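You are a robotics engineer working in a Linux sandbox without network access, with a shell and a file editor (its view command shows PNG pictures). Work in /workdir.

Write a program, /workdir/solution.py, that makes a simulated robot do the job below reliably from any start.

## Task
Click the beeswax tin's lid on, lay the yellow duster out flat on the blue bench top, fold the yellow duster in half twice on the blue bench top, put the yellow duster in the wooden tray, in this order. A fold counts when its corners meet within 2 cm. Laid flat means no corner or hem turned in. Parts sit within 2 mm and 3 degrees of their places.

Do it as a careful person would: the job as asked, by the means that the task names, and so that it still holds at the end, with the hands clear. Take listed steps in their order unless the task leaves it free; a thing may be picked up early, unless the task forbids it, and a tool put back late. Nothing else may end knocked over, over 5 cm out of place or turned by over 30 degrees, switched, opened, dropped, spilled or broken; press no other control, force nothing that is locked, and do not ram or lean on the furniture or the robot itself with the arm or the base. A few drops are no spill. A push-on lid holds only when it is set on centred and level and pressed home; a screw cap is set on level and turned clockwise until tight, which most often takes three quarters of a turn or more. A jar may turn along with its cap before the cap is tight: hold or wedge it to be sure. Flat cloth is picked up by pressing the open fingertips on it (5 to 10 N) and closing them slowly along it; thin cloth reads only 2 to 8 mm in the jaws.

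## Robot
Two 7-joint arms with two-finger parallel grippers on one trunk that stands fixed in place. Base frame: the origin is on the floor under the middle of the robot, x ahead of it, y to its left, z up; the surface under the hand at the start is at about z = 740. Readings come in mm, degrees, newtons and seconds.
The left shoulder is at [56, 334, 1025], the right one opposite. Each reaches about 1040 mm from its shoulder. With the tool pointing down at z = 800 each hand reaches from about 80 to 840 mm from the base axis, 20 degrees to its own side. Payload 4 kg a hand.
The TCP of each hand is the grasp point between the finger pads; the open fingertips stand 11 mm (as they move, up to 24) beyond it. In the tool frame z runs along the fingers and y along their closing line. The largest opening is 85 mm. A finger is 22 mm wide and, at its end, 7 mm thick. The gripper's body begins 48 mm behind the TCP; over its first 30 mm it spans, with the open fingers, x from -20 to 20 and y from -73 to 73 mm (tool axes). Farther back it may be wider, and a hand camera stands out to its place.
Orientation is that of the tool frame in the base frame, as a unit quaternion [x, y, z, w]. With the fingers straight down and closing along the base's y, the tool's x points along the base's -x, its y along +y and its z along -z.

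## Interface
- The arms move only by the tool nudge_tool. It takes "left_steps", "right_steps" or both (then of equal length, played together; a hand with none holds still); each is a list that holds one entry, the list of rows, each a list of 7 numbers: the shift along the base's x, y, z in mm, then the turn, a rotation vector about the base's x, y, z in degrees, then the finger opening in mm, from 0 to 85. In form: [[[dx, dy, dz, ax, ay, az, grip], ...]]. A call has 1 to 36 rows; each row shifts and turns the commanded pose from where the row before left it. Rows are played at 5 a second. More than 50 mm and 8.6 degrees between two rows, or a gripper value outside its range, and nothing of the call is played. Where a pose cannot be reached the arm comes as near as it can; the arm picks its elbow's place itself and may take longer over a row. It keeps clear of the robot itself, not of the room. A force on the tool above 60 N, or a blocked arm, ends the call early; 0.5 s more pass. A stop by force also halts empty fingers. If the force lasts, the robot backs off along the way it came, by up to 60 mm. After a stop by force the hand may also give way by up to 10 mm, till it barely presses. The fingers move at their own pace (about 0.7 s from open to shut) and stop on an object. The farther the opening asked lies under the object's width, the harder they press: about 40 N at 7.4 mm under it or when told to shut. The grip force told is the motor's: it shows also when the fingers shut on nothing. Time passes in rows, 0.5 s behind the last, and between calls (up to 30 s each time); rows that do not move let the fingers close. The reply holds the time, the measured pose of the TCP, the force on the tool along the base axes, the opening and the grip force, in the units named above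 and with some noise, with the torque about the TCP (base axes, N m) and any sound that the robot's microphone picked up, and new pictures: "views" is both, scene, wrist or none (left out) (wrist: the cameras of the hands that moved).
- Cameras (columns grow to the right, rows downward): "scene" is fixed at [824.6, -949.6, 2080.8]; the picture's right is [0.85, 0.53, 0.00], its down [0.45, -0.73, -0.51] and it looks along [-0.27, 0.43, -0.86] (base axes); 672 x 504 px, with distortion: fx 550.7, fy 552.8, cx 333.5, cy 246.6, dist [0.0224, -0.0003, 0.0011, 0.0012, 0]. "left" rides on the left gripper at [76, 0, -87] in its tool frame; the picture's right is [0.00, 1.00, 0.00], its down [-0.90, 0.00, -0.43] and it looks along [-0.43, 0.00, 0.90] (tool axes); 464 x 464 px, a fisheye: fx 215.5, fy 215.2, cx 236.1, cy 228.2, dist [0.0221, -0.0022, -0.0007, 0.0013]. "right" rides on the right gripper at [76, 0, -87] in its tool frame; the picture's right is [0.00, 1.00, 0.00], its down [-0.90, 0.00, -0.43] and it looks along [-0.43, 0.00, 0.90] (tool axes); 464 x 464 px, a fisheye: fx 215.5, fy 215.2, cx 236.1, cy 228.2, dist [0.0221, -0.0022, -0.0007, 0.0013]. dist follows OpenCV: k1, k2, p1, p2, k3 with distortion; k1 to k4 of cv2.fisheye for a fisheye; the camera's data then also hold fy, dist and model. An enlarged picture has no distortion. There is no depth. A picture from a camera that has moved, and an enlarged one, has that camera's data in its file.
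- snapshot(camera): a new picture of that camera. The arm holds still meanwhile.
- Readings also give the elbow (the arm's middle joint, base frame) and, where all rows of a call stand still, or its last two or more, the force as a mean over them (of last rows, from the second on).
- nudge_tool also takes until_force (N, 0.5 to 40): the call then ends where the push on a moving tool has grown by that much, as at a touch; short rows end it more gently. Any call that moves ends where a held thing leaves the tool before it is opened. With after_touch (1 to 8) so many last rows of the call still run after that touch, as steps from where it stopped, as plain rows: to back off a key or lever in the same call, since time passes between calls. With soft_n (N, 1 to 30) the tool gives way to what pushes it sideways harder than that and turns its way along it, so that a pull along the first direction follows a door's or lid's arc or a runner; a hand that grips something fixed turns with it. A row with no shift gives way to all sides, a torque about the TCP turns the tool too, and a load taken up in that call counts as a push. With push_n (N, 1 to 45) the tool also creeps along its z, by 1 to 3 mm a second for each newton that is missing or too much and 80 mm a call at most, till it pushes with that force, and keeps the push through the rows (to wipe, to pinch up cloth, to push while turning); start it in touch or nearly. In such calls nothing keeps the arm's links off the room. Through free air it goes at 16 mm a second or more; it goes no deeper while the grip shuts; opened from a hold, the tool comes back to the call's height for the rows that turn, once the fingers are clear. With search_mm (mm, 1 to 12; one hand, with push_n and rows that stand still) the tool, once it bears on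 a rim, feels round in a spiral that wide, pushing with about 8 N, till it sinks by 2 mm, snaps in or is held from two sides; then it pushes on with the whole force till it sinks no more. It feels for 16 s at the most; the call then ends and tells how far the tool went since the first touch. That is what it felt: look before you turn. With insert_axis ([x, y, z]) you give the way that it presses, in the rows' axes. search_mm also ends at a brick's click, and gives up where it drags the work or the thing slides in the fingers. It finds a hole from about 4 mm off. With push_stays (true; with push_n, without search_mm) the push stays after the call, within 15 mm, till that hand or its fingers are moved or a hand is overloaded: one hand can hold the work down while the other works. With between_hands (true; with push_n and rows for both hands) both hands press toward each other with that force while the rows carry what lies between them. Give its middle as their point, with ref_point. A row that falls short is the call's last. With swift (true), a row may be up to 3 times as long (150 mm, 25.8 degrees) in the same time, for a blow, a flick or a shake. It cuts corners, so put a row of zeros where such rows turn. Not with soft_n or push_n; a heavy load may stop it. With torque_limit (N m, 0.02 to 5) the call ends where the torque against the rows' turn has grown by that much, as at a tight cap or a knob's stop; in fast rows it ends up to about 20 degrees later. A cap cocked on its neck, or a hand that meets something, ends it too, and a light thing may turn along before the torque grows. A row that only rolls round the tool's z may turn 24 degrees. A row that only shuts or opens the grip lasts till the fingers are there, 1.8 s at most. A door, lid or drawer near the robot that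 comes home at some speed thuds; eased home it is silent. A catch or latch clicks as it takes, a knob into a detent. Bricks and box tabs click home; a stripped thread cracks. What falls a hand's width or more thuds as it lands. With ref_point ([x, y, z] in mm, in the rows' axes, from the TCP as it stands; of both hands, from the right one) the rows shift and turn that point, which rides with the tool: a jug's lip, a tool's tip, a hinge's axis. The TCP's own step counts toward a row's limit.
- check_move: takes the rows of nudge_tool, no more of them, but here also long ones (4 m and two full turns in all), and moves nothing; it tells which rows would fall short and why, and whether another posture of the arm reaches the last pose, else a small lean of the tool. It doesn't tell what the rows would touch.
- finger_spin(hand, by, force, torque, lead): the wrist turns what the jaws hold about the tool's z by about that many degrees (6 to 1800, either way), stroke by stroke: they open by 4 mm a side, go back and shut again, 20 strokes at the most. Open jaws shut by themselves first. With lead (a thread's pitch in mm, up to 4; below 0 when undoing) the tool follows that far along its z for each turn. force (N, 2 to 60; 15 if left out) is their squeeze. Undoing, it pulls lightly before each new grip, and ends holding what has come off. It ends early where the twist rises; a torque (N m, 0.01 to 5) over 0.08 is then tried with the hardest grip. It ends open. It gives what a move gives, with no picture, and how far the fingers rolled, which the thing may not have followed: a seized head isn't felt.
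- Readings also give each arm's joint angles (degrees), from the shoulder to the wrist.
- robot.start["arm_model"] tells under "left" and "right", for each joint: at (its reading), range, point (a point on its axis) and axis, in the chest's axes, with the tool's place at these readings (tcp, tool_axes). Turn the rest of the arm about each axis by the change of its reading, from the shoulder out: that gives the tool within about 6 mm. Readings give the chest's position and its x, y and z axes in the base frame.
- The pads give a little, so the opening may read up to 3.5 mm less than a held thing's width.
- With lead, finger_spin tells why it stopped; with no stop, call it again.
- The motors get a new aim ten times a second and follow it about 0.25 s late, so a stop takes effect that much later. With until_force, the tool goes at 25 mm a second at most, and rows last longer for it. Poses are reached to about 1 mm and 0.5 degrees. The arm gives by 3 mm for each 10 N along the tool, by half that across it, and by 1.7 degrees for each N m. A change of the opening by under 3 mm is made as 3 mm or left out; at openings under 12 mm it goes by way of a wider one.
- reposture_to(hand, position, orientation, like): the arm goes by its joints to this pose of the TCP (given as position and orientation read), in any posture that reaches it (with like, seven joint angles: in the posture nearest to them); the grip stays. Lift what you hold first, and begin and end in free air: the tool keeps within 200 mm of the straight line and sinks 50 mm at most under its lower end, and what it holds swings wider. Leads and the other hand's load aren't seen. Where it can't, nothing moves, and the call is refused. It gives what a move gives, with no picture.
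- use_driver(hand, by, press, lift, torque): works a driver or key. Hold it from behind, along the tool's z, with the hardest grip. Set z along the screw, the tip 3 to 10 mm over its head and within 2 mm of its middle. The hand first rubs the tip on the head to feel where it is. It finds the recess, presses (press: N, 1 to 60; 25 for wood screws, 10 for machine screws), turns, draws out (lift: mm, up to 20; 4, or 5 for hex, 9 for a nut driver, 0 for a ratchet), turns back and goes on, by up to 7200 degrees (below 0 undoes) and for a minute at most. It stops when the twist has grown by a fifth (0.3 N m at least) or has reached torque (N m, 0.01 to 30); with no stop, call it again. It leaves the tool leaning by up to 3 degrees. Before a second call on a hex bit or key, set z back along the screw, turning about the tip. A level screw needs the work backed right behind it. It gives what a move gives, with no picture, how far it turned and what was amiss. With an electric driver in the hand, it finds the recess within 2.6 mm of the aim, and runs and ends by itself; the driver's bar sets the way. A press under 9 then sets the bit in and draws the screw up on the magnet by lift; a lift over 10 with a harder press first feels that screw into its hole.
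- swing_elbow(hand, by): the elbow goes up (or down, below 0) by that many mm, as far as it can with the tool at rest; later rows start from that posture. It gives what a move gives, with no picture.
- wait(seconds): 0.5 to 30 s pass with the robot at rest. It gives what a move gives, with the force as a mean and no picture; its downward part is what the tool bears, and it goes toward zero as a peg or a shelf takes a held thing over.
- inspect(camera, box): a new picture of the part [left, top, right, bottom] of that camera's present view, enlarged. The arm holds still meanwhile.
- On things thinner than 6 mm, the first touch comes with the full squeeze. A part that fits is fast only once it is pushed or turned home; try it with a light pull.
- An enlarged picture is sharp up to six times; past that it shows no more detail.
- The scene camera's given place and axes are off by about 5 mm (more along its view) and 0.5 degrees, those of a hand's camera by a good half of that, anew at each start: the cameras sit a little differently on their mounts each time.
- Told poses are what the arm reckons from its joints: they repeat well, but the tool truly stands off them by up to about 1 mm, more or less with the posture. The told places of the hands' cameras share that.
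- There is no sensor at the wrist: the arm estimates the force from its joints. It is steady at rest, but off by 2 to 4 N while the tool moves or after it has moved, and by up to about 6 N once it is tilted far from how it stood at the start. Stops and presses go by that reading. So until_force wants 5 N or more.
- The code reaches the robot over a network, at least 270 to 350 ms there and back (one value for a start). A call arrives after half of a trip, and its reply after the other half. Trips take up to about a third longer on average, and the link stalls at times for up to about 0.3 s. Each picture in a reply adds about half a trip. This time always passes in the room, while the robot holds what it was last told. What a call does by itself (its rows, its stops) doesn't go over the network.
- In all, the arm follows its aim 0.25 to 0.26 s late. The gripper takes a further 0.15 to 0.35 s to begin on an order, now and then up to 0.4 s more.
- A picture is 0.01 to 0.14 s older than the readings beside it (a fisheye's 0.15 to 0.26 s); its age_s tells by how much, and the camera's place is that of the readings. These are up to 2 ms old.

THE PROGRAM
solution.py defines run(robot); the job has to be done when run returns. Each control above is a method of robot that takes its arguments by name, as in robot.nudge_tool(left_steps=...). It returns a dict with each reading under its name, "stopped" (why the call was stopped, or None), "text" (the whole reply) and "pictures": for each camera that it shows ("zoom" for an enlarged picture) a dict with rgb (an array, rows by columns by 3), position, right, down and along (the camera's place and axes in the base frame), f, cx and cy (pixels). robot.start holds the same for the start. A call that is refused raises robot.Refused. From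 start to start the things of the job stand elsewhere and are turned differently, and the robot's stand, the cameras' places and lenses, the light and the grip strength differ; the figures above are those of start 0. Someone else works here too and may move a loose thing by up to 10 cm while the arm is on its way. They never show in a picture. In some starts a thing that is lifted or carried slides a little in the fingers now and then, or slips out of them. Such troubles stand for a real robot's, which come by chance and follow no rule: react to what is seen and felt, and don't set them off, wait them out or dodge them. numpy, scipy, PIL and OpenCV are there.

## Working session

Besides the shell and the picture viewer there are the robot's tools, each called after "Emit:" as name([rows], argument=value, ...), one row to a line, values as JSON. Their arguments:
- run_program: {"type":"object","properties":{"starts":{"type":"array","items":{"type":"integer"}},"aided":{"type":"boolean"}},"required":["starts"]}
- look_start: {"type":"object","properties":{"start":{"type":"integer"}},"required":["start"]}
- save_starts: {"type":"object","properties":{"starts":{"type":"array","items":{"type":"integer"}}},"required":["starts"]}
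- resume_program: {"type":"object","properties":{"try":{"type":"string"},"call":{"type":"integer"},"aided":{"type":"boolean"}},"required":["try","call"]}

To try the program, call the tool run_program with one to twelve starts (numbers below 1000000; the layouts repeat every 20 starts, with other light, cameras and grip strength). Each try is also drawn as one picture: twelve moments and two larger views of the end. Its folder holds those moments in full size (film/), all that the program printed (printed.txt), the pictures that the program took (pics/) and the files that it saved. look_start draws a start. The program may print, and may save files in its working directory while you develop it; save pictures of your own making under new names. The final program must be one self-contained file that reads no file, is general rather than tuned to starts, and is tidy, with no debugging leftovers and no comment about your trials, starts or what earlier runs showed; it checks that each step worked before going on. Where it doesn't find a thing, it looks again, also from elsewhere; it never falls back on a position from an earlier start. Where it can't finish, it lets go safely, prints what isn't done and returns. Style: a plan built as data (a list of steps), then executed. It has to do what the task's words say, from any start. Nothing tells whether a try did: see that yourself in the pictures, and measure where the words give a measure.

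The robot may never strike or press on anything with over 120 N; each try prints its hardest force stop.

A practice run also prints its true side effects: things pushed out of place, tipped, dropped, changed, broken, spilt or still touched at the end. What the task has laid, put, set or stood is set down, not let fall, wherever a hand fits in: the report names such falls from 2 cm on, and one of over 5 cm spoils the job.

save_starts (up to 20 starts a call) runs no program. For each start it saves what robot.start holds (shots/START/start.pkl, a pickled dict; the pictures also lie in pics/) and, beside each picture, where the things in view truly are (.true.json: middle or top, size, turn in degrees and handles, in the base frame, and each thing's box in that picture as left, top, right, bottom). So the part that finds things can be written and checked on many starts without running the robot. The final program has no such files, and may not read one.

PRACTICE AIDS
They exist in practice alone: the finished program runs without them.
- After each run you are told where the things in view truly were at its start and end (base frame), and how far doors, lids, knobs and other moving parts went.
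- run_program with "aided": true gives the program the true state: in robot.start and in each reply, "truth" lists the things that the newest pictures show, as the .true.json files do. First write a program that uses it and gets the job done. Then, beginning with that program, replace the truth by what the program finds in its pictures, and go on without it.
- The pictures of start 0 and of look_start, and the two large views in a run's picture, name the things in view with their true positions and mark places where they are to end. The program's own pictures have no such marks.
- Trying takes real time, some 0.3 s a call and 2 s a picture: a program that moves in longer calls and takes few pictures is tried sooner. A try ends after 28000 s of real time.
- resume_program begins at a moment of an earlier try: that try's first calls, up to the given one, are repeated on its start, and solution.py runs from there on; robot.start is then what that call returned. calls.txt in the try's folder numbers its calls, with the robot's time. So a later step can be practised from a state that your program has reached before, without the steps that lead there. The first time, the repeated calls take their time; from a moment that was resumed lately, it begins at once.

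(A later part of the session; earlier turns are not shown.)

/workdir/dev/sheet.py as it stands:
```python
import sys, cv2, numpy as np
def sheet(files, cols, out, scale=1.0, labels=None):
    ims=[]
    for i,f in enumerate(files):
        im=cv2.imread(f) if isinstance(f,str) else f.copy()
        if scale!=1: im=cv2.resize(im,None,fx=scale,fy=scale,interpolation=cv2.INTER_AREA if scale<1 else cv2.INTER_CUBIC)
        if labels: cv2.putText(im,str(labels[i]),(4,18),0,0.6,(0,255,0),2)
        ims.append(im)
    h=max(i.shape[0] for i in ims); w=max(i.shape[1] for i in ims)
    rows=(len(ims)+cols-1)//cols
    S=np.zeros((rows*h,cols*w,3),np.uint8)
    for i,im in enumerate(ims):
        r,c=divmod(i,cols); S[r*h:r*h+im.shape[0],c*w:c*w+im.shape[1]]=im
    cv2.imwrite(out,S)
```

```bash
cd /workdir/dev; cat act.py
```

```text
PRESS = 8
# ---------------------------------------------------------------- planning

class Bite(namedtuple("Bite", "point way opening lead", defaults=[44.0, 0.5])):
    """A pinch whose jaws shut along `way` and meet at `point`. With a lead of 0 both fingers sweep alike;
    with 0.5 the hand goes along, so that the inner finger rests and only the outer one sweeps."""

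    def middle(self):
        return self.point - self.way * self.opening * self.lead

    def span(self, beyond=0.0):
        return self.middle() + np.outer(np.linspace(-1, 1, 6), self.way * (self.opening / 2 + beyond))


class Carry(namedtuple("Carry", "bites poses paths over", defaults=[False])):
    """For each hand that takes part: its bite, its pose there, and its path to where it lets go."""

    def way(self, hand, pose):
        """The direction of a hand's bite once the hand has turned to a pose."""
        return heading(azimuth(self.bites[hand].way) + pose.yaw - self.poses[hand].yaw)


def other(hand):
    return HANDS[1 - HANDS.index(hand)]


def parked(hand):
    tip = np.array([400.0, 480.0 * SIDE[hand], 1030.0])
    return Pose(tip, outward(hand, tip), np.zeros(2))


def look_pose(hand, target, height):
    """A pose from which the hand's camera sees a place from above, clear of the fingers."""
    yaw = outward(hand, target)
    way = heading(yaw)
    poses = [Pose(above(target - way * (60 + height * np.tan(np.radians(lean))), height), yaw, way * lean)
             for lean in range(0, 46, 3)]
    return min(poses, key=lambda pose: overreach(hand, pose.tip, pose.lean))


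def pinch_pose(hand, bite, then=0.0):
    middle = bite.middle()
    return level_pose(hand, above(middle, 2.5), yaw_for(hand, middle, bite.way, then))


def touch_pose(hand, point, closing):
    yaw = yaw_for(hand, point, closing)
    return level_pose(hand, above(point, 4), yaw) or free_pose(hand, above(point, 8), yaw)


def landing(hand, point, yaw, inward):
    """Poses that set a pinch down while drawing it back a little, so that its free end spreads outward."""
    last = level_pose(hand, above(point, 4), yaw) or free_pose(hand, above(point, 8), yaw)
    return [last.shifted(np.r_[-inward * 12, 26]), last.shifted(np.r_[-inward * 12, 14]), last]


def lay_places(bench, travel, length, width, lead):
    """End points for a drag along `travel`, each with the cost of the strip of bench that it covers."""
    ends = np.mgrid[330:800:10, -420:421:10].reshape(2, -1).T.astype(float)
    back, side = (a.ravel() for a in np.meshgrid(np.linspace(-lead, length - lead, 13), np.linspace(-0.5, 0.5, 9)))
    way = heading(travel)
    spots = ends[:, None] - np.outer(back, way) + np.outer(side * width, across(way))
    x, y = spots[..., 0], abs(spots[..., 1])
    cost = (np.maximum(35 - bench.clearance(spots), 0) ** 2 + 0.01 * np.maximum(y - 180, 0) ** 2
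            + 0.1 * np.maximum(np.maximum(x - 740, 360 - x), 0) ** 2)
    return ends, cost.mean(axis=1)


def hem_bite(duster, bench, run, slant):
    """A bite near the first end of a length of hem, on a single layer if there is one, or None."""
    bites = []
    for index in range(min(len(run) // 3, 20)):
        along = unit(run[index + 9] - run[index + 3])
        inward = across(along) * np.sign(across(along) @ (duster.centre - run[index]))
        way = inward * np.cos(np.radians(slant)) + along * np.sin(np.radians(slant))
        bite = Bite(run[index] + 9 * inward + (9 if slant else 13) * along + way * 44, way, 44.0)
        if bench.clearance(bite.span(4)).min() > 15 and duster.view.read(duster.mask, bite.span()[1:]).all():
            layered = duster.view.read(duster.from_inner_hem, bite.span()).min() < 13
            bites.append((index + 16 * layered, bite))
    return min(bites, key=lambda entry: entry[0])[1] if bites else None


def hem_carry(bench, bites, travel):
    """Both hands hang the duster up by one hem and drag it down flat along `travel`, or None.
    If the hem is laid towards the side where the cloth was, the duster turns over."""
    left, right = (bites[hand].point for hand in HANDS)
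    turn = wrap(90 - azimuth(left - right))
    way, origin = heading(travel), (left + right) / 2
    slants = {hand: wrap(azimuth(bites[hand].way) + turn - travel) for hand in HANDS}
    over = abs(slants["left"]) < 90
    turns = {hand: turn - 2 * slants[hand] * over for hand in HANDS}
    poses = {hand: pinch_pose(hand, bites[hand], turns[hand]) for hand in HANDS}
    if abs(turn) > 100 or None in poses.values():
        return None
    ends, costs = lay_places(bench, travel, DUSTER, DUSTER, 40)
    limit = max(bench.front - 40, 300) if way[0] > 0 else min(bench.front + BENCH_DEPTH - 40, 880)
    lengths = np.minimum((ends[:, 0] - limit) * way[0], 480)
    best = np.argmin(costs + 0.2 * (480 - lengths) + 1e4 * (lengths < 380))
    end, length = ends[best], lengths[best]
    start = end - way * length
    route = [(origin + (start - origin) * share, share, height)
             for share, height in ((0, 60), (0.15, 230), (0.55, 360), (1, 360), (1, 335))]
    route += [(end - way * back, 1, height) for back, height in ((290, 265), (60, 70))]
    paths = {}
    for hand in HANDS:
        def offset(share, slack=2):
            return SIDE[hand] * heading(90 - turn * (1 - share)) * (norm(left - right) / 2 - slack)
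        paths[hand] = [free_pose(hand, above(middle + offset(share), height), poses[hand].yaw + turns[hand] * share)
                       for middle, share, height in route]
        yaw = poses[hand].yaw + turns[hand]
        if over:
            paths[hand] += landing(hand, end + offset(1, 4), yaw, way)
        else:
            paths[hand] += landing(hand, end + offset(1, 11), yaw, heading(azimuth(bites[hand].way) + turn))
    return Carry(bites, poses, paths, over)


def hem_carries(duster, bench, over):
    """Ways to spread the duster from two bites on one hem, the most promising first."""
    found = []
    corners = [point for point, _, is_corner in duster.tips() if is_corner]
    for run in duster.hems(210):
        cornered = sum(any(norm(end - corner) < 20 for corner in corners) for end in run[[0, -1]])
        for slant in (45, 0):
            pair = [hem_bite(duster, bench, points, slant) for points in (run, run[::-1])]
            if None in pair or norm(pair[0].point - pair[1].point) < 195:
                continue
            for travel, order in itertools.product((180, 0), (pair, pair[::-1])):
                carry = hem_carry(bench, dict(zip(HANDS, order)), travel)
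                if carry and carry.over == over:
                    turn = abs(wrap(90 - azimuth(order[0].point - order[1].point)))
                    held = norm(pair[0].middle() - pair[1].middle()) + 0.6 * slant
                    found.append((held + 40 * cornered - 0.4 * turn + 0.1 * travel, carry))
    return [carry for _, carry in sorted(found, key=lambda entry: -entry[0])]


def tip_carry(bench, hand, bite):
    """One hand hangs the duster up by one point and draws it out long on the bench, or None."""
    options = []
    for travel in range(0, 360, 15):
        ends, costs = lay_places(bench, travel, 450, 220, 30)
        starts = ends - heading(travel) * 500
        far = norm(starts - SHOULDER[hand][:2])
        fits = ((far > 340) & (far < 850) & (norm(ends - SHOULDER[hand][:2]) < 780)
                & (starts[:, 0] > max(bench.front, 300)) & (starts[:, 0] < bench.front + BENCH_DEPTH - 20))
        costs = costs + 120 * heading(travel)[0] ** 2 + 1e4 * ~fits
        options.append((costs.min(), travel, ends[np.argmin(costs)]))
    _, travel, end = min(options, key=lambda option: option[0])
    way = heading(travel)
    turn = wrap(travel + 180 - azimuth(bite.way))
    pose = pinch_pose(hand, bite, np.clip(turn, -100, 100))
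    if pose is None:
        return None
    start = end - way * 500
    route = [(bite.point + (start - bite.point) * share, share, height)
             for share, height in ((0, 80), (0.2, 300), (0.6, 450), (1, 480))] + [(end - way * 50, 1, 60)]

    def yaw(point, share):
        return np.clip(pose.yaw + turn * share, outward(hand, point) - 135, outward(hand, point) + 135)
    path = [free_pose(hand, above(point, height), yaw(point, share)) for point, share, height in route]
    return Carry({hand: bite}, {hand: pose}, {hand: path + landing(hand, end, yaw(end, 1), -way)})


def tip_carries(duster, bench, avoid):
    """Ways to draw the duster out by a point that sticks out, the most promising first."""
    def promise(tip):
        point, inward, is_corner = tip
        layered = duster.view.read(duster.from_inner_hem, point + inward * 25) < 25
        hemmed = duster.hemmed[norm(duster.outline - point) < 30].mean()
        used = sum(norm(point - place) < 70 for place in avoid)
        return norm(point - duster.centre) + 60 * is_corner + 30 * hemmed - 60 * layered - 150 * used

    for point, inward, _ in sorted(duster.tips(), key=promise, reverse=True):
        for swing in (0, 40, -40, 80, -80):
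            way = heading(azimuth(inward) + swing)
            bite = Bite(point + inward * 26 + way * 22, way, 44.0)
            if bench.clearance(bite.span(4)).min() > 15:
                for hand in sorted(HANDS, key=lambda hand: -SIDE[hand] * point[1]):
                    carry = tip_carry(bench, hand, bite) if pinch_pose(hand, bite) else None
                    if carry:
                        yield carry


# ---------------------------------------------------------------- the job

class Job:
    """The robot at its bench, with what it has seen there."""

    def __init__(self, robot):
        self.arms = Arms(robot)
        self.bench = None
        self.duster_at = None
        self.spent = []

    def snapshot(self, hand):
        return self.arms.call("snapshot", camera=hand)["pictures"][hand]

    def enlarge(self, hand, picture, points, margin=6):
        pixels = project(picture, points)
        middle, half = (pixels.max(axis=0) + pixels.min(axis=0)) / 2, np.ptp(pixels, axis=0).max() / 2 + margin
        box = np.clip([*(middle - half), *(middle + half)], 0, len(picture["rgb"]) - 1)
        return self.arms.call("inspect", camera=hand, box=[int(edge) for edge in box])["pictures"]["zoom"]

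    def survey(self):
        """Bring both arms to a posture with room for the wrists, and map the bench."""
        for hand, y in (("left", 380.0), ("right", -300.0)):
            pose = Pose(np.array([350.0, y, 1010.0]), 0.0, np.zeros(2))
            self.arms.call("reposture_to", hand=hand, position=pose.tcp().tolist(),
                           orientation=pose.rotation().as_quat().tolist(), like=[0, 10, 0, 100, 0, 70, 0])
        self.bench = Bench([self.snapshot(hand) for hand in HANDS])
        self.duster_at = Duster(self.bench.view, self.bench).centre

    def look(self, height=300.0):
        """The duster as it lies now, seen from straight above."""
        for _ in range(3):
            target = self.duster_at
            hand = "left" if target[1] > 0 else "right"
            self.arms.opening[hand] = 85.0
            self.arms.move({hand: [look_pose(hand, target, height)], other(hand): [parked(other(hand))]}, 300, 16)
            picture = self.snapshot(hand)
            self.bench.update(picture)
            rough = Duster(TopView([picture], target - 450, target + 450, 2.0), self.bench)
            self.duster_at = (rough.outline.min(axis=0) + rough.outline.max(axis=0)) / 2
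            if norm(self.duster_at - target) < 80:
                break
        count = 1 if np.ptp(rough.outline, axis=0).max() < 260 else 4
        spots = rough.view.points[rough.view.grown(rough.mask, 16)]
        sector = (np.degrees(np.arctan2(*(spots - self.duster_at).T[::-1])) - outward(hand, target)) % 360 * count // 360
        pictures = [self.enlarge(hand, picture, np.c_[part, np.full(len(part), BENCH)], 2)
                    for part in (spots[sector == index] for index in range(count)) if len(part) > 50]
        LAST['pics'] = [picture] + pictures
        return Duster(TopView([picture] + pictures, spots.min(axis=0) - 35, spots.max(axis=0) + 35), self.bench)

    def pinch(self, carry):
        """Press the open fingertips on the cloth and close them along it."""
        arms, bites = self.arms, carry.bites
        arms.opening.update({hand: bite.opening for hand, bite in bites.items()})
        paths = {hand: [pose.shifted(UP * 90), pose.shifted(UP * 15), pose] for hand, pose in carry.poses.items()}
        paths.update({hand: [parked(hand)] * 3 for hand in HANDS if hand not in bites})
        arms.move(paths, [300, 200, 60], 16)
        arms.stay(bites, 5, push_n=PRESS)
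        arms.opening.update(dict.fromkeys(bites, 0.0))
        arms.play({hand: [[*(bite.way * bite.opening * bite.lead * share), 0.1 * sway, 0, 0, 0, 0]
                          for share, sway in ((0.4, 1), (0.4, -1), (0.16, 1), (0.02, -1), (0.02, 1), (0, -1))]
                   for hand, bite in bites.items()}, push_n=PRESS)
        if min(arms.squeeze(hand) for hand in bites) < 12:
            arms.stay(bites, 4, push_n=2)
        weak = [hand for hand in bites if arms.squeeze(hand) < 5]
        if weak:
            arms.stay(weak, 1, 4.0, push_n=3)
            arms.stay(weak, 1, 0.0, push_n=3)
        if not all(1.7 < arms.gap(hand) < 16 for hand in bites):
            self.let_go(carry)
            raise Setback("the pinch did not take the cloth")

    def let_go(self, carry, draw=0.0):
        """Open the fingers along the bench, which smooths the pinched ridge out, and lift them."""
        arms, bites = self.arms, carry.bites
        arms.stay(bites, 3, push_n=5)
        arms.opening.update({hand: bite.opening for hand, bite in bites.items()})
        arms.play({hand: [[*(-carry.way(hand, arms.pose(hand)) * (bite.opening * bite.lead + draw) * share), 0, 0, 0, 0, bite.opening]
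                          for share in (0.3, 0.3, 0.2, 0.1, 0.1)] for hand, bite in bites.items()}, push_n=5)
        arms.move({hand: [free_pose(hand, arms.pose(hand).tip + UP * 90, arms.pose(hand).yaw)] for hand in bites})

    def slip_off(self, carry):
        """Open the fingers just over the bench, and tip the cloth that stood between them forward."""
        arms = self.arms
        arms.stay(carry.bites, 1, 44.0)
        paths = {}
        for hand in carry.bites:
            pose = arms.pose(hand)
            ahead = pose.shifted(np.r_[carry.way(hand, pose) * 45, 0.0])
            paths[hand] = [ahead, free_pose(hand, ahead.tip + UP * 90, ahead.yaw)]
        arms.move(paths, [100, 200])

    def sweep(self, duster, start, end):
        """While one hand holds the duster down, slide the other's shut fingers over it to turn a flap out."""
        arms, way = self.arms, unit(end - start)
        spots = [start - way * distance for distance in range(230, 130, -10)]
        spot = next((spot for spot in spots if duster.view.read(duster.view.grown(duster.mask, -14), spot)), None)
        for hand in sorted(HANDS, key=lambda hand: -SIDE[hand] * way[1]):
            pose = touch_pose(hand, start, way)
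            pin = touch_pose(other(hand), spot, way)
            last = Pose(above(end, 4), pose.yaw, pose.lean)
            poses = {hand: pose, other(hand): pin}
            if arms.can_move({hand: [pose.shifted(UP * 70), pose, last], other(hand): [pin.shifted(UP * 70), pin, pin]}):
                break
        arms.opening.update(dict.fromkeys(HANDS, 20.0))
        arms.move({hand: [pose.shifted(UP * 70), pose.shifted(UP * 15), pose] for hand, pose in poses.items()}, [300, 200, 60], 16)
        arms.stay(HANDS, 5, push_n=6)
        level = arms.pose(hand).tip[2] + 1.6
        arms.stay([other(hand)], 2, push_n=7, push_stays=True)
        arms.play({hand: [[0, 0, 5, 0, 0, 0, 20]]})
        arms.move({hand: [Pose(np.r_[start, level], pose.yaw, pose.lean)]})
        arms.move({hand: [Pose(np.r_[end, level], pose.yaw, pose.lean)]}, 80)
        arms.move({hand: [free_pose(hand, arms.pose(hand).tip + UP * 70, arms.pose(hand).yaw)] for hand in HANDS})

    def follow(self, paths, speed=200.0):
        """Carry cloth along paths; a hand that loses its hold goes on, so the rest is set down."""
        arms = self.arms
        for _ in range(3):
            reply = arms.play(arms.rows(paths, speed, 12.0))
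            if "left the tool" not in (reply["stopped"] or ""):
                break
            hand, path = next(iter(paths.items()))
            passed = int(np.argmin([norm(pose.tip - arms.pose(hand).tip) for pose in path[:-1]] or [0]))
            paths = {hand: path[min(passed + 1, len(path) - 1):] for hand, path in paths.items()}
        if reply["stopped"]:
            raise Setback(reply["stopped"])

    def can_do(self, carry):
        paths = {hand: [pose.shifted(UP * 90), pose, *carry.paths[hand]] for hand, pose in carry.poses.items()}
        paths.update({hand: [parked(hand)] * len(paths[other(hand)]) for hand in HANDS if hand not in paths})
        return self.arms.can_move(paths)

    def spread(self):
        """One move towards a flat duster; true if it lies flat already."""
        duster = self.look()
        note_duster(duster)
        if duster.lies_flat():
            return True
        options = itertools.chain(hem_carries(duster, self.bench, False), tip_carries(duster, self.bench, self.spent))
        carry = next(filter(self.can_do, itertools.islice(options, 12)), None)
        if carry is None:
            raise Setback("no part of the duster can be taken")
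        note_carry(duster, carry)
        self.spent += [bite.point for bite in carry.bites.values()]
        self.pinch(carry)
        self.follow(carry.paths)
        self.let_go(carry, 16)
        path = next(iter(carry.paths.values()))
        self.spent = [path[-1].tip[:2] for path in carry.paths.values()]
        self.duster_at = np.mean(self.spent, axis=0) + unit(path[-5].tip[:2] - path[-1].tip[:2]) * 150
        return False
```

```bash
cd /workdir/dev; cat xr.py dbg.py draw.py e14.py e8.py; cat lg.sh lb.sh mk.sh
```

```text
def resumed(robot):
    J=Job(robot); A=J.arms
    A.opening={h:85. for h in HANDS}
    A.move({h:[Pose(np.array([350.,y,1010.]),0.,np.zeros(2))] for h,y in (('left',300.),('right',-300.))},300,16)
    J.bench=Bench([J.snapshot(h) for h in HANDS]); J.duster_at=Duster(J.bench.view,J.bench).centre
    return J
def side(J,name,P,half=70):
    if 'scene' not in LAST: LAST['scene']=xsnap(J.arms,'scene')
    return xzoom(J.arms,'scene',LAST['scene'],P,half,name)
def mid(J): return np.mean([J.arms.pose(h).tip for h in HANDS],0)
def sympinch(J,mids,ways,opening=44,f=8,leans=None,stage=5):
    A=J.arms; poses={}
    for h in mids:
        poses[h]=level_pose(h,above(mids[h],2.5),yaw_for(h,mids[h],ways[h]))
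    A.opening.update({h:opening for h in mids})
    paths={h:[p.shifted(UP*90),p.shifted(UP*15),p] for h,p in poses.items()}
    paths.update({h:[parked(h)]*3 for h in HANDS if h not in mids})
    A.move(paths,[300,200,60],16); A.stay(mids,5,push_n=f)
    A.opening.update(dict.fromkeys(mids,0.))
    A.play({h:[[0]*6+[o] for o in (stage,0)] for h in mids},push_n=f)
    return poses
def xfold(J,bites,tag,hi=200):
    A=J.arms; P={h:pinch_pose(h,b) for h,b in bites.items()}; c=Carry(bites,P,None); J.pinch(c)
    m=np.mean([b.point for b in bites.values()],0); w=next(iter(bites.values())).way
    for h in bites: xsnap(A,h,tag+'wrist')
    cloth()
    def at(*a): return {h:[free_pose(h,above(b.point+w*d+unit(m-b.point)*1.5,z),P[h].yaw) for d,z in a] for h,b in bites.items()}
    def here(): return np.mean([A.pose(h).tip for h in bites],0)
    J.follow(at((0,100),(-20,hi-20),(-70,hi)))
    side(J,tag+'hang',here()-UP*80,55); cloth()
    J.follow(at((-70,175),(0,135),(85,40),(110,7)),150); cloth()
    A.stay(bites,1,24)
    A.move({h:[A.pose(h).shifted(np.r_[w*25,4.]),A.pose(h).shifted(np.r_[w*30,90.])] for h in bites},[80,200])
    J.duster_at=m+w*30
    D=J.look(); note_duster(D); side(J,tag+'end',above(D.centre,0),55); return D
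def folds(J):
    C=corners()[:,:2]; ms=[(C[k]+C[k-1])/2 for k in range(4)]; l=int(np.argmax([m[1] for m in ms])); r=(l+2)%4
    w=across(unit(ms[r]-ms[l])); w=w*np.sign(560-ms[l][0])*np.sign(w[0])
    D=xfold(J,{'left':Bite(ms[l]+unit(ms[r]-ms[l])*15,w,44.,0.),'right':Bite(ms[r]+unit(ms[l]-ms[r])*15,w,44.,0.)},'f1')
    C=corners()[:,:2]; L=(C[l]+C[l-1])/2; R=(C[r]+C[r-1])/2; log('   MISMATCH1',C[l]-C[l-1],C[r]-C[r-1])
    u=unit(L-R); n=across(u)*np.sign(across(u)@(D.centre-L)); m=(L+R)/2+n*72
    D=xfold(J,{'right':Bite(m,-u,44.,0.)},'f2')
    C=corners(); log('   MISMATCH2',max(norm(a-b) for a in C for b in C)); return D
def xtruth(J): J.arms.call('snapshot',camera='scene'); cloth()
def rub(J,moves,f,opening=0.,broad=True,n=8):
    A=J.arms; A.opening.update({h:opening for h in moves})
    P={h:level_pose(h,above(p,3),yaw_for(h,p,d if broad else across(d))) for h,(p,d) in moves.items()}
    A.move({h:[p.shifted(UP*60),p.shifted(UP*15),p] for h,p in P.items()},[300,200,60],16)
    A.stay(moves,5,push_n=f)
    A.play({h:[[*(np.array(d)/n),0,0,0,0,opening]]*n for h,(p,d) in moves.items()},push_n=f)
    A.move({h:[A.pose(h).shifted(UP*60)] for h in moves}); xtruth(J)
def xfold1(J,theta):
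    A=J.arms; C=corners()[:,:2]; ms=[(C[k]+C[k-1])/2 for k in range(4)]; l=int(np.argmax([m[1] for m in ms])); r=(l+2)%4
    w=across(unit(ms[r]-ms[l])); w=-w*np.sign(w[0])
    bites={'left':Bite(ms[l]+unit(ms[r]-ms[l])*15-w*2,w,44.,0.),'right':Bite(ms[r]+unit(ms[l]-ms[r])*15-w*2,w,44.,0.)}
    a,b=bites['left'].point,bites['right'].point; turn=wrap(90+theta-azimuth(a-b))
    P={h:pinch_pose(h,bt,turn) for h,bt in bites.items()}; c=Carry(bites,P,None); J.pinch(c); xtruth(J)
    m=(a+b)/2; w2=heading(azimuth(w)+turn); end=np.array([590.,0])+w2*80
    def at(*q): return {h:[free_pose(h,above(p+SIDE[h]*heading(azimuth(a-b)+turn*s)*(norm(a-b)/2-1.5),z),P[h].yaw+turn*s) for p,s,z in q] for h in HANDS}
    paths=at((m,0,100),(m,0,200),((m+end-w2*260)/2,0.5,210),(end-w2*260,1,195),(end-w2*130,1,140),(end-w2*25,1,40),(end,1,7))
    log('   can',A.can_move(paths))
    J.follow({h:p[:4] for h,p in paths.items()}); side(J,'f1hang',mid(J)-UP*80,60); cloth()
    J.follow({h:p[4:] for h,p in paths.items()},150)
    A.stay(bites,1,24)
    A.move({h:[A.pose(h).shifted(np.r_[w2*25,4.]),A.pose(h).shifted(np.r_[w2*30,90.])] for h in bites},[80,200])
    J.duster_at=end-w2*70; D=J.look(); note_duster(D)
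    C=corners()[:,:2]; log('   MISMATCH1',C[l]-C[l-1],C[r]-C[r-1]); return D,l,r
def xfold2(J,D,l,r,lean=22,inset=(16,16)):
    A=J.arms; C=corners()[:,:2]; L=(C[l]+C[l-1])/2; R=(C[r]+C[r-1])/2
    u=unit(L-R); n=across(u)*np.sign(across(u)@(D.centre-L)); o=(L+R)/2
    near=D.outline[abs((D.outline-o)@u)<15]; wide=((near-o)@n).max(); inner=max((C-o)@n)
    pts=sorted([o+n*(inner+inset[0]),o+n*(wide-inset[1])],key=lambda p:-p[1]); w=u*np.sign(u[0])*np.sign(590-o[0]+1)
    bites={h:Bite(p,w,44.,0.) for h,p in zip(HANDS,pts)}; m=np.mean(pts,0)
    P={h:Pose(above(b.point,2.5+11*np.sin(np.radians(lean))),yaw_for(h,b.point,w),unit(m-b.point)*lean) for h,b in bites.items()}
    def at(*q): return {h:[P[h].shifted(np.r_[w*d,z]) for d,z in q] for h in HANDS}
    paths=at((0,100),(-20,190),(-120,190),(-20,140),(85,40),(110,7))
    log('   can',A.can_move({h:[P[h].shifted(UP*90),P[h]]+paths[h] for h in HANDS}),'open edge at',o,'wide',wide)
    c=Carry(bites,P,None); J.pinch(c); side(J,'f2pinch',mid(J),40); cloth()
    J.follow({h:p[:3] for h,p in paths.items()}); side(J,'f2hang',mid(J)-UP*80,45); cloth()
    J.follow({h:p[3:] for h,p in paths.items()},150)
    A.stay(bites,1,28)
    A.move({h:[A.pose(h).shifted(np.r_[w*25,4.]),A.pose(h).shifted(np.r_[w*30,90.])] for h in bites},[80,200])
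    J.duster_at=m+w*30; D=J.look(); note_duster(D); side(J,'f2end',above(D.centre,0),35)
    C=corners(); log('   MISMATCH2',max(norm(a-b) for a in C for b in C)); return D
def sweeps(J,n=4):
    for k in range(n):
        D=J.look(); note_duster(D); fl=D.flaps(); log('   flaps',fl)
        if not fl or D.area<0.8*DUSTER**2 or k==n-1: break
        for tip,edge in fl[:1]:
            w=unit(edge-tip); J.sweep(D,tip-w*25,edge+w*(norm(edge-tip)+30))
    return D


# ======== development only
import os, pickle, time, inspect as _insp
np.set_printoptions(precision=1, suppress=True, linewidth=200)
LOG=open('log.txt','w'); TRUTH={}; COUNT=[0,0]; LAST={}
def log(*a): print(*a,file=LOG,flush=True)
def save(p,name):
    COUNT[0]+=1; n=f'x{COUNT[0]:03d}_{name}'
    if isinstance(p,dict): cv2.imwrite(n+'.png',p['rgb'][...,::-1]); pickle.dump((p,dict(TRUTH)),open(n+'.pkl','wb'))
    else: cv2.imwrite(n+'.png',p[...,::-1])
    log('   saved',n)
def corners(): return np.array(TRUTH['yellow duster']['own_corners'])
def cloth():
    t=TRUTH.get('yellow duster')
    if t: log('   cloth',np.array(t['own_corners']).astype(int).tolist(),t['top_z'],t['lies_open'])
_call=Arms.call
def _logged(self,control,**kw):
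    for t in self.state.get('truth') or []: TRUTH.setdefault(t['name'],t)
    who=next((f.function for f in _insp.stack(0)[1:] if f.function not in ('call','play','move','stay','can_move','<lambda>','<listcomp>','<dictcomp>')),'')
    rep=_call(self,control,**kw); COUNT[1]+=1; L=self.state
    for t in rep.get('truth') or []: TRUTH[t['name']]=t
    if control=='check_move': log('   check:',' | '.join(l[:200] for l in rep['text'].split('\n') if not l.startswith(('left_','right_','chest','time'))))
    elif control in ('snapshot','inspect'): LAST[control]=next(iter(rep['pictures'].values()))
    else:
        log(f"[{who}] t={L['time']} #{COUNT[1]} real={time.time()%10000:.0f}",*[f"{h[0]}:{L[h+'_position']} F{L[h+'_force']} g{L[h+'_finger_gap']}/{L[h+'_grip_force']}" for h in HANDS],*[np.round(L[h+'_joint angles']).astype(int) for h in HANDS])
        for l in rep.get('text','').split('\n'):
            if not l.startswith(('left_','right_','chest','time')) and l.strip() and 'allow a turn' not in l: log('     >',l[:260])
    return rep
Arms.call=_logged
def xsnap(A,cam,name=None):
    p=A.call('snapshot',camera=cam)['pictures'][cam]
    if name: save(p,name)
    return p
def xzoom(A,cam,pic,P,half,name):
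    u=project(pic,np.array(P,float)); p=A.call('inspect',camera=cam,box=[int(u[0]-half),int(max(u[1]-half,0)),int(u[0]+half),int(u[1]+half)])['pictures']['zoom']; save(p,name); return p

def note_duster(D):
    cloth(); c=D.corners(); log('   SEEN area %.2f hemmed %.2f inner %d flat %s'%(D.area/DUSTER**2,D.hemmed.mean(),D.inner_hem.sum(),D.lies_flat()),norm(c-np.roll(c,1,0)),c.ravel())
    COUNT[0]+=1; LAST['n']=f'x{COUNT[0]:03d}_look'; pickle.dump((LAST['pics'],dict(TRUTH)),open(LAST['n']+'.pkl','wb'))
    cv2.imwrite(LAST['n']+'.png',frame(draw(D))[...,::-1])
def frame(im,size=560):
    k=min(1,size/max(im.shape[:2])); im=cv2.resize(im,None,fx=k,fy=k); o=np.zeros((size,size,3),np.uint8); o[:im.shape[0],:im.shape[1]]=im; return o
def note_carry(D,c):
    log('   CARRY',*[f'{h} bite {b.point} az {azimuth(b.way):.0f} yaw {c.poses[h].yaw:.0f} lean {c.poses[h].lean} -> {c.paths[h][-1].tip} yaw {c.paths[h][-1].yaw:.0f};' for h,b in c.bites.items()])
    cv2.imwrite(LAST['n']+'.png',frame(draw(D,[(b.point-b.way*b.opening,b.point) for b in c.bites.values()]))[...,::-1])
def draw(D,marks=()):
    v=D.view; im=v.rgb.copy(); px=lambda p:tuple(int(a) for a in np.round((np.asarray(p)[:2]-v.low)/v.step))
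    im[D.inner_hem]=(255,0,255)
    for p,h in zip(D.outline,D.hemmed): cv2.circle(im,px(p),1,(0,255,0) if h else (0,0,255),-1)
    for r in D.hems(140):
        a,b=r[0],r[-1]
        n=across(unit(b-a))*-8; cv2.line(im,px(a+n),px(b+n),(255,255,255),2)
    for p,i,c in D.tips(): cv2.line(im,px(p),px(p-i*20),(255,0,0) if c else (0,0,0),3)
    for p,q in marks: cv2.line(im,px(p),px(q),(0,0,0),2); cv2.circle(im,px(q),5,(0,0,0),2)
    im=np.ascontiguousarray(im.transpose(1,0,2)[::-1,::-1])
    c=D.corners(); cv2.putText(im,f'{D.area/DUSTER**2:.2f} {D.hemmed.mean():.2f} {D.lies_flat()} '+' '.join(f'{a:.0f}' for a in norm(c-np.roll(c,1,0))),(5,im.shape[0]-8),0,0.7,(255,255,255),2)
    return im
def run(robot):
    J=resumed(robot); A=J.arms
    D=sweeps(J,3)
    if D.area<0.9*DUSTER**2: return
    D,l,r=xfold1(J,-70)
    xfold2(J,D,l,r)
def run(robot):
    J=Job(robot); J.survey()
    for i in range(4):
        try:
            if J.spread(): print('flat after',i); break
        except Setback as e: log('SETBACK',e); print(i,e)
    else: note_duster(J.look())
#!/bin/bash
cat /workdir/runs/$1*/log.txt | sed -e 's/ real=[0-9]*//' -e 's/\] \[[-0-9 ]*\]$/]/' -e 's/ \[[-0-9 ]*\]$//' | grep -v saved | cut -c1-200
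#!/bin/bash
/workdir/dev/lg.sh $1 | grep -vE '^\[(look|let_go|resumed|survey)' | sed -E -e 's/ [lr]:\[[0-9.]*, -?[0-9.]*, 10[56][0-9.]*\] F\[[^]]*\] g[0-9.\/]*//' -e 's/F\[[^,]*, [^,]*, /F/g' -e 's/([0-9]{3})\.[0-9],/\1,/g' -e 's/\] g/ g/g' | cut -c1-${2:-150}
#!/bin/bash
cd /workdir/dev; cat "$@" > ../solution.py
```

```bash
cd /workdir; ls runs | tail -30; ls shots/0 shots/0/pics; python3 -c "
import json
for t in json.load(open('shots/0/pics/000_scene.true.json')) if isinstance(json.load(open('shots/0/pics/000_scene.true.json')),list) else json.load(open('shots/0/pics/000_scene.true.json')).items(): print(t)
"; nproc; free -g
```

```text
006_start1
006_start2
006_start3
006_start4
006_start5
006_start6
006_start7
007_start7
008_start2
008_start4
008_start7
009_start7
010_start7
011_start7
012_start0
012_start1
012_start2
012_start3
012_start4
012_start5
012_start6
012_start7
013_start7
014_start7
015_start7
016_start7
017_start7
018_start7
019_start7
020_start7
shots/0:
pics
start.pkl

shots/0/pics:
000_left.json
000_left.png
000_left.true.json
000_right.json
000_right.png
000_right.true.json
000_scene.json
000_scene.png
000_scene.true.json
('time_s', 0.0)
('things', [{'name': 'beeswax tin', 'centre': [400.0, 65.0, 754.0], 'size': [54.0, 54.0, 28.0], 'yaw': -149.0, 'tilt': 0, 'foot_top_z': [740.0, 768.0], 'box': [384, 151, 402, 171]}, {'name': 'beeswax lid', 'centre': [342.0, 334.0, 745.0], 'size': [60.0, 60.0, 11.0], 'yaw': -174.0, 'tilt': 0, 'foot_top_z': [740.0, 751.0], 'box': [407, 94, 425, 110]}, {'name': 'yellow duster', 'centre': [342.0, -72.0, 762.0], 'corners': [[259.0, 3.0, 747.0], [290.0, -159.0, 748.0], [457.0, -100.0, 750.0], [394.0, 1.0, 756.0]], 'top_z': 801.0, 'own_corners': [[388.0, -55.0, 741.0], [457.0, -100.0, 750.0], [348.0, -43.0, 794.0], [301.0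, -14.0, 741.0]], 'lies_open': 0.21, 'box': [324, 155, 384, 208]}, {'name': 'blue bench top', 'top': [528.0, -60.0, 740.0], 'size': [1180.0, 580.0], 'yaw': -90.0}, {'name': 'duster tray', 'top': [391.0, -471.0, 745.0], 'size': [233.0, 223.0], 'yaw': -87.0}, {'name': 'pink t-shirt', 'centre': [698.0, 376.0, 776.0], 'corners': [[602.0, 434.0, 754.0], [693.0, 263.0, 752.0], [792.0, 351.0, 748.0], [709.0, 469.0, 749.0]], 'top_z': 852.0, 'own_corners': [[628.0, 373.0, 746.0], [689.0, 374.0, 746.0], [728.0, 279.0, 745.0], [641.0, 456.0, 749.0]], 'lies_open': 0.19, 'neck': [783.0, 377.0, 747.0], 'box': [495, 106, 553, 158]}, {'name': 'wash basket', 'centre': [693.0, 370.0, 777.0], 'size': [260.0, 210.0, 75.0], 'yaw': -90.0, 'tilt': 0, 'foot_top_z': [740.0, 815.0], 'box': [475, 85, 572, 177]}])
2
               total        used        free      shared  buff/cache   available
Mem:               3           0           3           0           0           3
Swap:              0           0           0
```

```bash
cd /workdir/dev; ./lg.sh 020 | cut -c1-220
```

```text
[resumed] t=177.6 #1 l:[350.4, 300.0, 1032.9] F[0.3, -0.9, -1.2] g84.9/0.0 r:[349.8, -299.6, 1033.1] F[-0.9, -0.5, -1.4] g85.2/0.1
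[look] t=180.9 #4 l:[399.7, 480.3, 1052.6] F[-0.6, -3.1, -1.4] g84.9/0.0 r:[431.0, -62.1, 1063.5] F[-0.8, -0.2, -1.2] g85.2/0.1
   cloth [[389, -156, 749], [714, -146, 745], [700, 186, 741], [430, 104, 744]] 761.0 0.96
   SEEN area 1.00 hemmed 0.94 inner 320 flat False [261.7 328.  333.8 339.5] [ 392.8 -155.2  720.7 -146.7  704.6  186.7  374.8  105.9]
   flaps [(array([433.8, 105.7]), array([409.8, 132.7]))]
   check: every row is in reach
[sweep] t=187.8 #11 l:[449.9, 86.0, 767.5] F[0.6, 0.0, 0.1] g20.1/0.0 r:[603.4, -85.9, 766.6] F[-0.5, -0.1, -0.2] g19.5/0.0
[sweep] t=189.7 #12 l:[450.5, 85.9, 765.4] F[-0.7, -0.9, 5.1] g20.1/0.1 r:[604.3, -85.3, 765.1] F[-2.4, -0.9, 6.7] g20.1/0.1
[sweep] t=191.0 #13 l:[450.5, 85.9, 765.4] F[-0.7, -1.1, 4.9] g20.1/0.1 r:[604.3, -85.3, 765.1] F[-2.4, -0.8, 6.7] g20.1/0.1
[sweep] t=192.1 #14 l:[450.0, 86.3, 766.7] F[-0.7, -1.0, 0.0] g20.1/0.0 r:[604.3, -85.3, 765.1] F[-2.5, -0.9, 6.8] g20.1/0.1
[sweep] t=193.1 #15 l:[450.6, 87.0, 767.0] F[-1.1, -0.4, 0.2] g20.1/0.0 r:[604.3, -85.3, 765.1] F[-2.5, -0.9, 6.8] g20.1/0.1
[sweep] t=195.6 #16 l:[366.0, 182.3, 767.4] F[-0.1, -2.2, 1.0] g20.1/0.2 r:[604.3, -85.3, 765.1] F[-2.6, -1.0, 6.9] g20.1/0.1
[sweep] t=196.9 #17 l:[365.6, 182.4, 838.2] F[1.0, -1.1, 0.1] g20.1/0.1 r:[603.6, -85.9, 830.3] F[-1.2, -0.4, -2.0] g20.1/0.1
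[look] t=200.3 #18 l:[498.4, 45.8, 1061.9] F[-2.3, -0.6, 0.8] g84.9/0.0 r:[401.4, -478.5, 1053.0] F[-1.2, -0.4, -0.7] g20.1/0.0
   cloth [[384, -153, 748], [714, -145, 745], [700, 188, 741], [367, 171, 748]] 749.0 1.0
   SEEN area 1.05 hemmed 1.00 inner 0 flat True [333.  334.9 337.8 338.6] [ 385.  -157.2  719.7 -146.2  703.2  191.1  365.   175.2]
   flaps
[pinch] t=207.5 #24 l:[535.2, 164.9, 766.2] F[0.9, -2.0, 0.8] g44.7/0.1 r:[549.0, -134.8, 766.5] F[-0.8, 0.0, -0.5] g44.1/0.0
[pinch] t=209.8 #25 l:[536.3, 164.5, 763.4] F[-1.4, -1.7, 8.1] g44.4/0.9 r:[550.2, -134.6, 763.0] F[-2.8, -0.7, 8.1] g44.7/1.7
[pinch] t=216.7 #26 l:[535.9, 164.0, 765.8] F[-1.9, -1.7, 8.9] g3.3/4.1 r:[549.8, -133.9, 765.3] F[-1.4, -0.1, 6.7] g3.3/6.0
[pinch] t=218.4 #27 l:[535.8, 164.6, 766.1] F[0.8, -1.3, 1.3] g2.7/3.2 r:[549.3, -134.5, 765.5] F[-0.3, 0.6, 2.4] g2.7/5.4
[pinch] t=219.9 #28 l:[535.9, 164.6, 766.0] F[1.2, -1.2, 2.8] g3.9/0.1 r:[549.3, -134.6, 765.5] F[-0.3, 0.7, 2.5] g2.7/5.3
[pinch] t=221.2 #29 l:[535.8, 164.5, 765.9] F[0.8, -1.4, 3.2] g2.4/21.1 r:[549.3, -134.6, 765.5] F[-0.3, 0.6, 2.4] g2.7/5.7
   cloth [[406, -155, 746], [698, -146, 745], [684, 189, 741], [390, 173, 748]] 758.0 0.9
   check: every row is in reach
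   can True
[follow] t=226.9 #32 l:[780.1, -112.3, 954.1] F[-0.3, -2.1, -1.5] g2.4/20.6 r:[512.3, -219.7, 956.3] F[-0.9, -0.1, -1.1] g2.7/4.9
   cloth [[497, -204, 789], [507, -237, 780], [820, -123, 792], [796, -96, 793]] 952.0 0.13
[follow] t=232.0 #35 l:[701.7, 126.3, 769.1] F[-1.2, -1.1, 0.1] g2.4/20.6 r:[423.4, 25.0, 769.4] F[-0.8, -0.3, 1.0] g3.3/5.6
[xfold1] t=234.2 #36 l:[701.6, 126.4, 769.0] F[-1.0, -1.1, -0.3] g24.3/0.1 r:[423.5, 25.1, 769.6] F[-1.0, -0.5, 0.2] g24.0/0.0
[xfold1] t=236.1 #37 l:[691.7, 154.9, 859.4] F[1.5, -2.1, 0.3] g24.3/0.0 r:[413.3, 52.3, 859.4] F[-0.7, 0.1, -1.7] g24.0/0.0
[look] t=239.8 #38 l:[535.7, 41.7, 1062.7] F[-2.2, -1.9, 0.6] g85.2/0.0 r:[400.3, -478.0, 1053.4] F[-1.8, -0.2, -1.8] g24.0/0.0
   cloth [[456, -115, 741], [457, -122, 747], [771, -10, 741], [745, 0, 741]] 758.0 0.51
   SEEN area 0.53 hemmed 0.68 inner 0 flat False [162.  337.7 170.8 339.3] [ 457.7 -124.2  775.    -8.4  716.4  152.   400.8   27.4]
   MISMATCH1 [-26.  10.] [ 1. -7.]
   check: right hand would fall short: row 7 (row 7: joint 4 at its end (1 is at the shoulder); short by 27.0 mm and 0.0 degrees; another posture of the arm reaches the last pose)
   can False open edge at [607.2 -61.8] wide 161.6169294230355
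[pinch] t=247.6 #45 l:[552.2, 81.3, 769.2] F[-2.0, -2.0, -0.7] g44.4/0.1 r:[600.9, -47.3, 768.4] F[0.3, 0.6, -0.3] g44.1/0.0
[pinch] t=249.4 #46 l:[554.7, 78.8, 765.8] F[-2.9, 0.3, 8.5] g45.3/1.0 r:[601.2, -44.0, 764.3] F[0.4, -1.8, 8.1] g44.7/1.8
[pinch] t=256.3 #47 l:[556.4, 77.6, 768.1] F[-0.5, -1.5, 10.3] g7.2/5.5 r:[602.0, -42.0, 766.6] F[1.9, 1.7, 9.7] g3.3/20.8
[pinch] t=258.1 #48 l:[555.0, 78.2, 768.2] F[1.8, -2.5, 4.3] g5.7/2.2 r:[601.2, -42.7, 766.7] F[1.4, 3.7, 4.1] g3.3/21.2
[pinch] t=259.9 #49 l:[554.7, 78.2, 768.1] F[0.4, -2.4, 5.1] g5.1/3.5 r:[601.1, -42.7, 766.7] F[1.3, 3.5, 4.1] g3.3/21.0
[pinch] t=265.7 #50 l:[554.1, 78.1, 768.0] F[2.0, -2.2, 3.8] g5.1/3.6 r:[601.1, -42.7, 766.7] F[1.2, 3.6, 4.1] g3.3/20.9
   cloth [[477, -109, 741], [495, -114, 748], [752, -19, 741], [726, -7, 741]] 762.0 0.45
[follow] t=268.3 #52 l:[564.7, 89.8, 927.1] F[-1.8, -0.9, -1.2] g2.1/21.3 r:[613.3, -44.6, 925.6] F[-0.3, -0.5, -1.1] g3.3/20.7
     > stopped in row 6 (left hand): the held thing left the tool; the commanded pose is now the measured one
[follow] t=270.6 #53 l:[665.5, 125.3, 958.2] F[-2.0, -1.6, 0.3] g2.1/20.9 r:[691.4, -12.6, 951.2] F[-0.3, -0.8, -1.8] g3.3/20.4
     > right hand out of reach, approached as far as the arm can: row 3 (row 3: joint 4 at its end (1 is at the shoulder); short by 25.0 mm and 0.0 degrees)
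   cloth [[691, -40, 782], [668, -46, 798], [719, -38, 779], [691, -29, 785]] 945.0 0.07
[follow] t=274.5 #55 l:[448.7, 44.0, 774.6] F[-0.1, -1.6, 0.8] g2.1/20.7 r:[498.2, -86.1, 774.8] F[0.0, 1.3, 1.0] g3.3/20.4
[xfold2] t=276.0 #56 l:[448.7, 43.9, 774.8] F[-0.3, -2.0, 0.7] g27.9/0.1 r:[497.6, -85.0, 774.9] F[0.0, 0.9, 0.3] g27.9/0.2
[xfold2] t=278.6 #57 l:[421.1, 32.7, 864.9] F[-0.4, -1.1, 0.4] g27.9/0.1 r:[470.1, -95.8, 864.3] F[1.2, 0.4, -1.6] g27.9/0.1
[look] t=281.3 #58 l:[498.9, 40.7, 1062.9] F[-0.6, -0.9, 0.2] g85.2/0.1 r:[399.5, -480.4, 1053.7] F[-0.1, 0.6, -1.5] g27.9/0.1
   cloth [[628, -68, 741], [597, -84, 741], [639, -74, 753], [629, -57, 746]] 772.0 0.26
   SEEN area 0.28 hemmed 0.53 inner 0 flat False [168.9 175.5 170.6 171. ] [ 476.2 -125.2  644.9  -76.5  602.    88.6  438.3   39.4]
   MISMATCH2 44.81071300481616
```

View /workdir/start0/pics/000_scene.png

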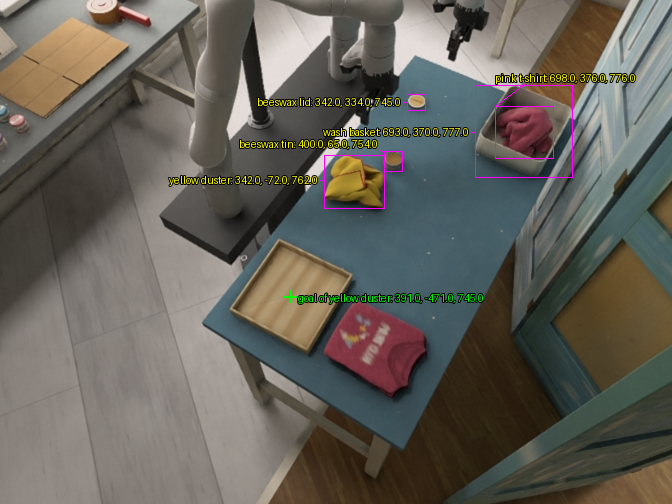

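```bash
cd /workdir
cut -c1-110 runs/020_start7/calls.txt | sed -n '1,3p;80,112p'; cat dev/multi.py dev/show.py dev/looks.py
```

```text
1 9.3 s reposture_to
2 17.4 s reposture_to
3 17.8 s snapshot
80 170.8 s nudge_tool
81 174.6 s nudge_tool
82 174.9 s snapshot
83 177.6 s nudge_tool
84 178.0 s snapshot
85 178.5 s snapshot
86 180.9 s nudge_tool
87 181.2 s snapshot
88 181.9 s inspect
89 182.5 s inspect
90 183.0 s inspect
91 183.5 s inspect
92 184.4 s check_move
93 187.8 s nudge_tool
94 189.7 s nudge_tool
95 191.0 s nudge_tool
96 192.1 s nudge_tool
97 193.1 s nudge_tool
98 195.6 s nudge_tool
99 196.9 s nudge_tool
100 200.3 s nudge_tool
101 200.6 s snapshot
102 201.3 s inspect
103 201.8 s inspect
104 202.4 s inspect
105 202.9 s inspect
106 207.5 s nudge_tool
107 209.8 s nudge_tool
108 216.7 s nudge_tool
109 218.4 s nudge_tool
110 219.9 s nudge_tool
111 221.2 s nudge_tool
112 221.6 s snapshot
import sys,glob,os
from sheet import sheet
# multi.py RUN cols scale pat1 pat2 ...
ds=sorted(glob.glob('/workdir/runs/%s_start*'%sys.argv[1]),key=lambda d:int(d.split('start')[-1]))
f=[];l=[]
for d in ds:
    for pat in sys.argv[4:]:
        for a in sorted(glob.glob(d+'/'+pat)): f.append(a); l.append(d.split('start')[-1]+':'+os.path.basename(a)[:-4])
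sheet(f,int(sys.argv[2]),'/workdir/dev/s.png',float(sys.argv[3]),l); print(len(f))
import sys,glob,os
from sheet import sheet
d=sorted(glob.glob('/workdir/runs/%s*'%sys.argv[1]))[-1] if len(sys.argv)>1 and sys.argv[1]!='last' else sorted(glob.glob('/workdir/runs/*'))[-1]
pat=sys.argv[2] if len(sys.argv)>2 else 'x*.png'
cols=int(sys.argv[3]) if len(sys.argv)>3 else 4
sc=float(sys.argv[4]) if len(sys.argv)>4 else 1
f=sorted(glob.glob(d+'/'+pat))
if len(sys.argv)>5: f=eval('f['+sys.argv[5]+']')
sheet(f,cols,'/workdir/dev/s.png',sc,[os.path.basename(a)[:-4] for a in f]); print(d,len(f))
# looks.py RUN cols size start:index ...   raw top views with true corners
import pickle,glob,sys,os
exec(open('core.py').read()+open('see.py').read())
run,cols,size=sys.argv[1],int(sys.argv[2]),int(sys.argv[3]); ims=[]
for a in sys.argv[4:]:
    s,i=a.split(':'); fs=sorted(glob.glob(f'../runs/{run}_start{s}/x*look.pkl'))
    for f in (fs if i=='' else [fs[int(k)] for k in i.split(',')]):
        p,T=pickle.load(open(f,'rb'))[:2]; t=T['yellow duster']; C=np.array(t['own_corners']); c=np.array(t['centre'][:2]); H=int(os.environ.get('H',230))
        v=TopView(p if isinstance(p,list) else [p],c-H,c+H,2*H/size); im=np.ascontiguousarray(v.rgb.transpose(1,0,2)[::-1,::-1])[:size,:size].copy()
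        for k,q in enumerate(C):
            u=tuple(int(x) for x in ((c+H-q[:2])/(2*H/size))[::-1]); cv2.circle(im,u,5,(0,0,255),1); cv2.putText(im,f'{k}:{q[2]-740:.0f}',(u[0]+6,u[1]),0,0.45,(0,0,255),1)
        cv2.putText(im,f"{s}:{os.path.basename(f)[1:4]} open {t['lies_open']}",(4,16),0,0.55,(255,255,255),2); ims.append(im)
while len(ims)%cols: ims.append(ims[0]*0)
cv2.imwrite('s.png',np.vstack([np.hstack(ims[i:i+cols]) for i in range(0,len(ims),cols)])[...,::-1])
```

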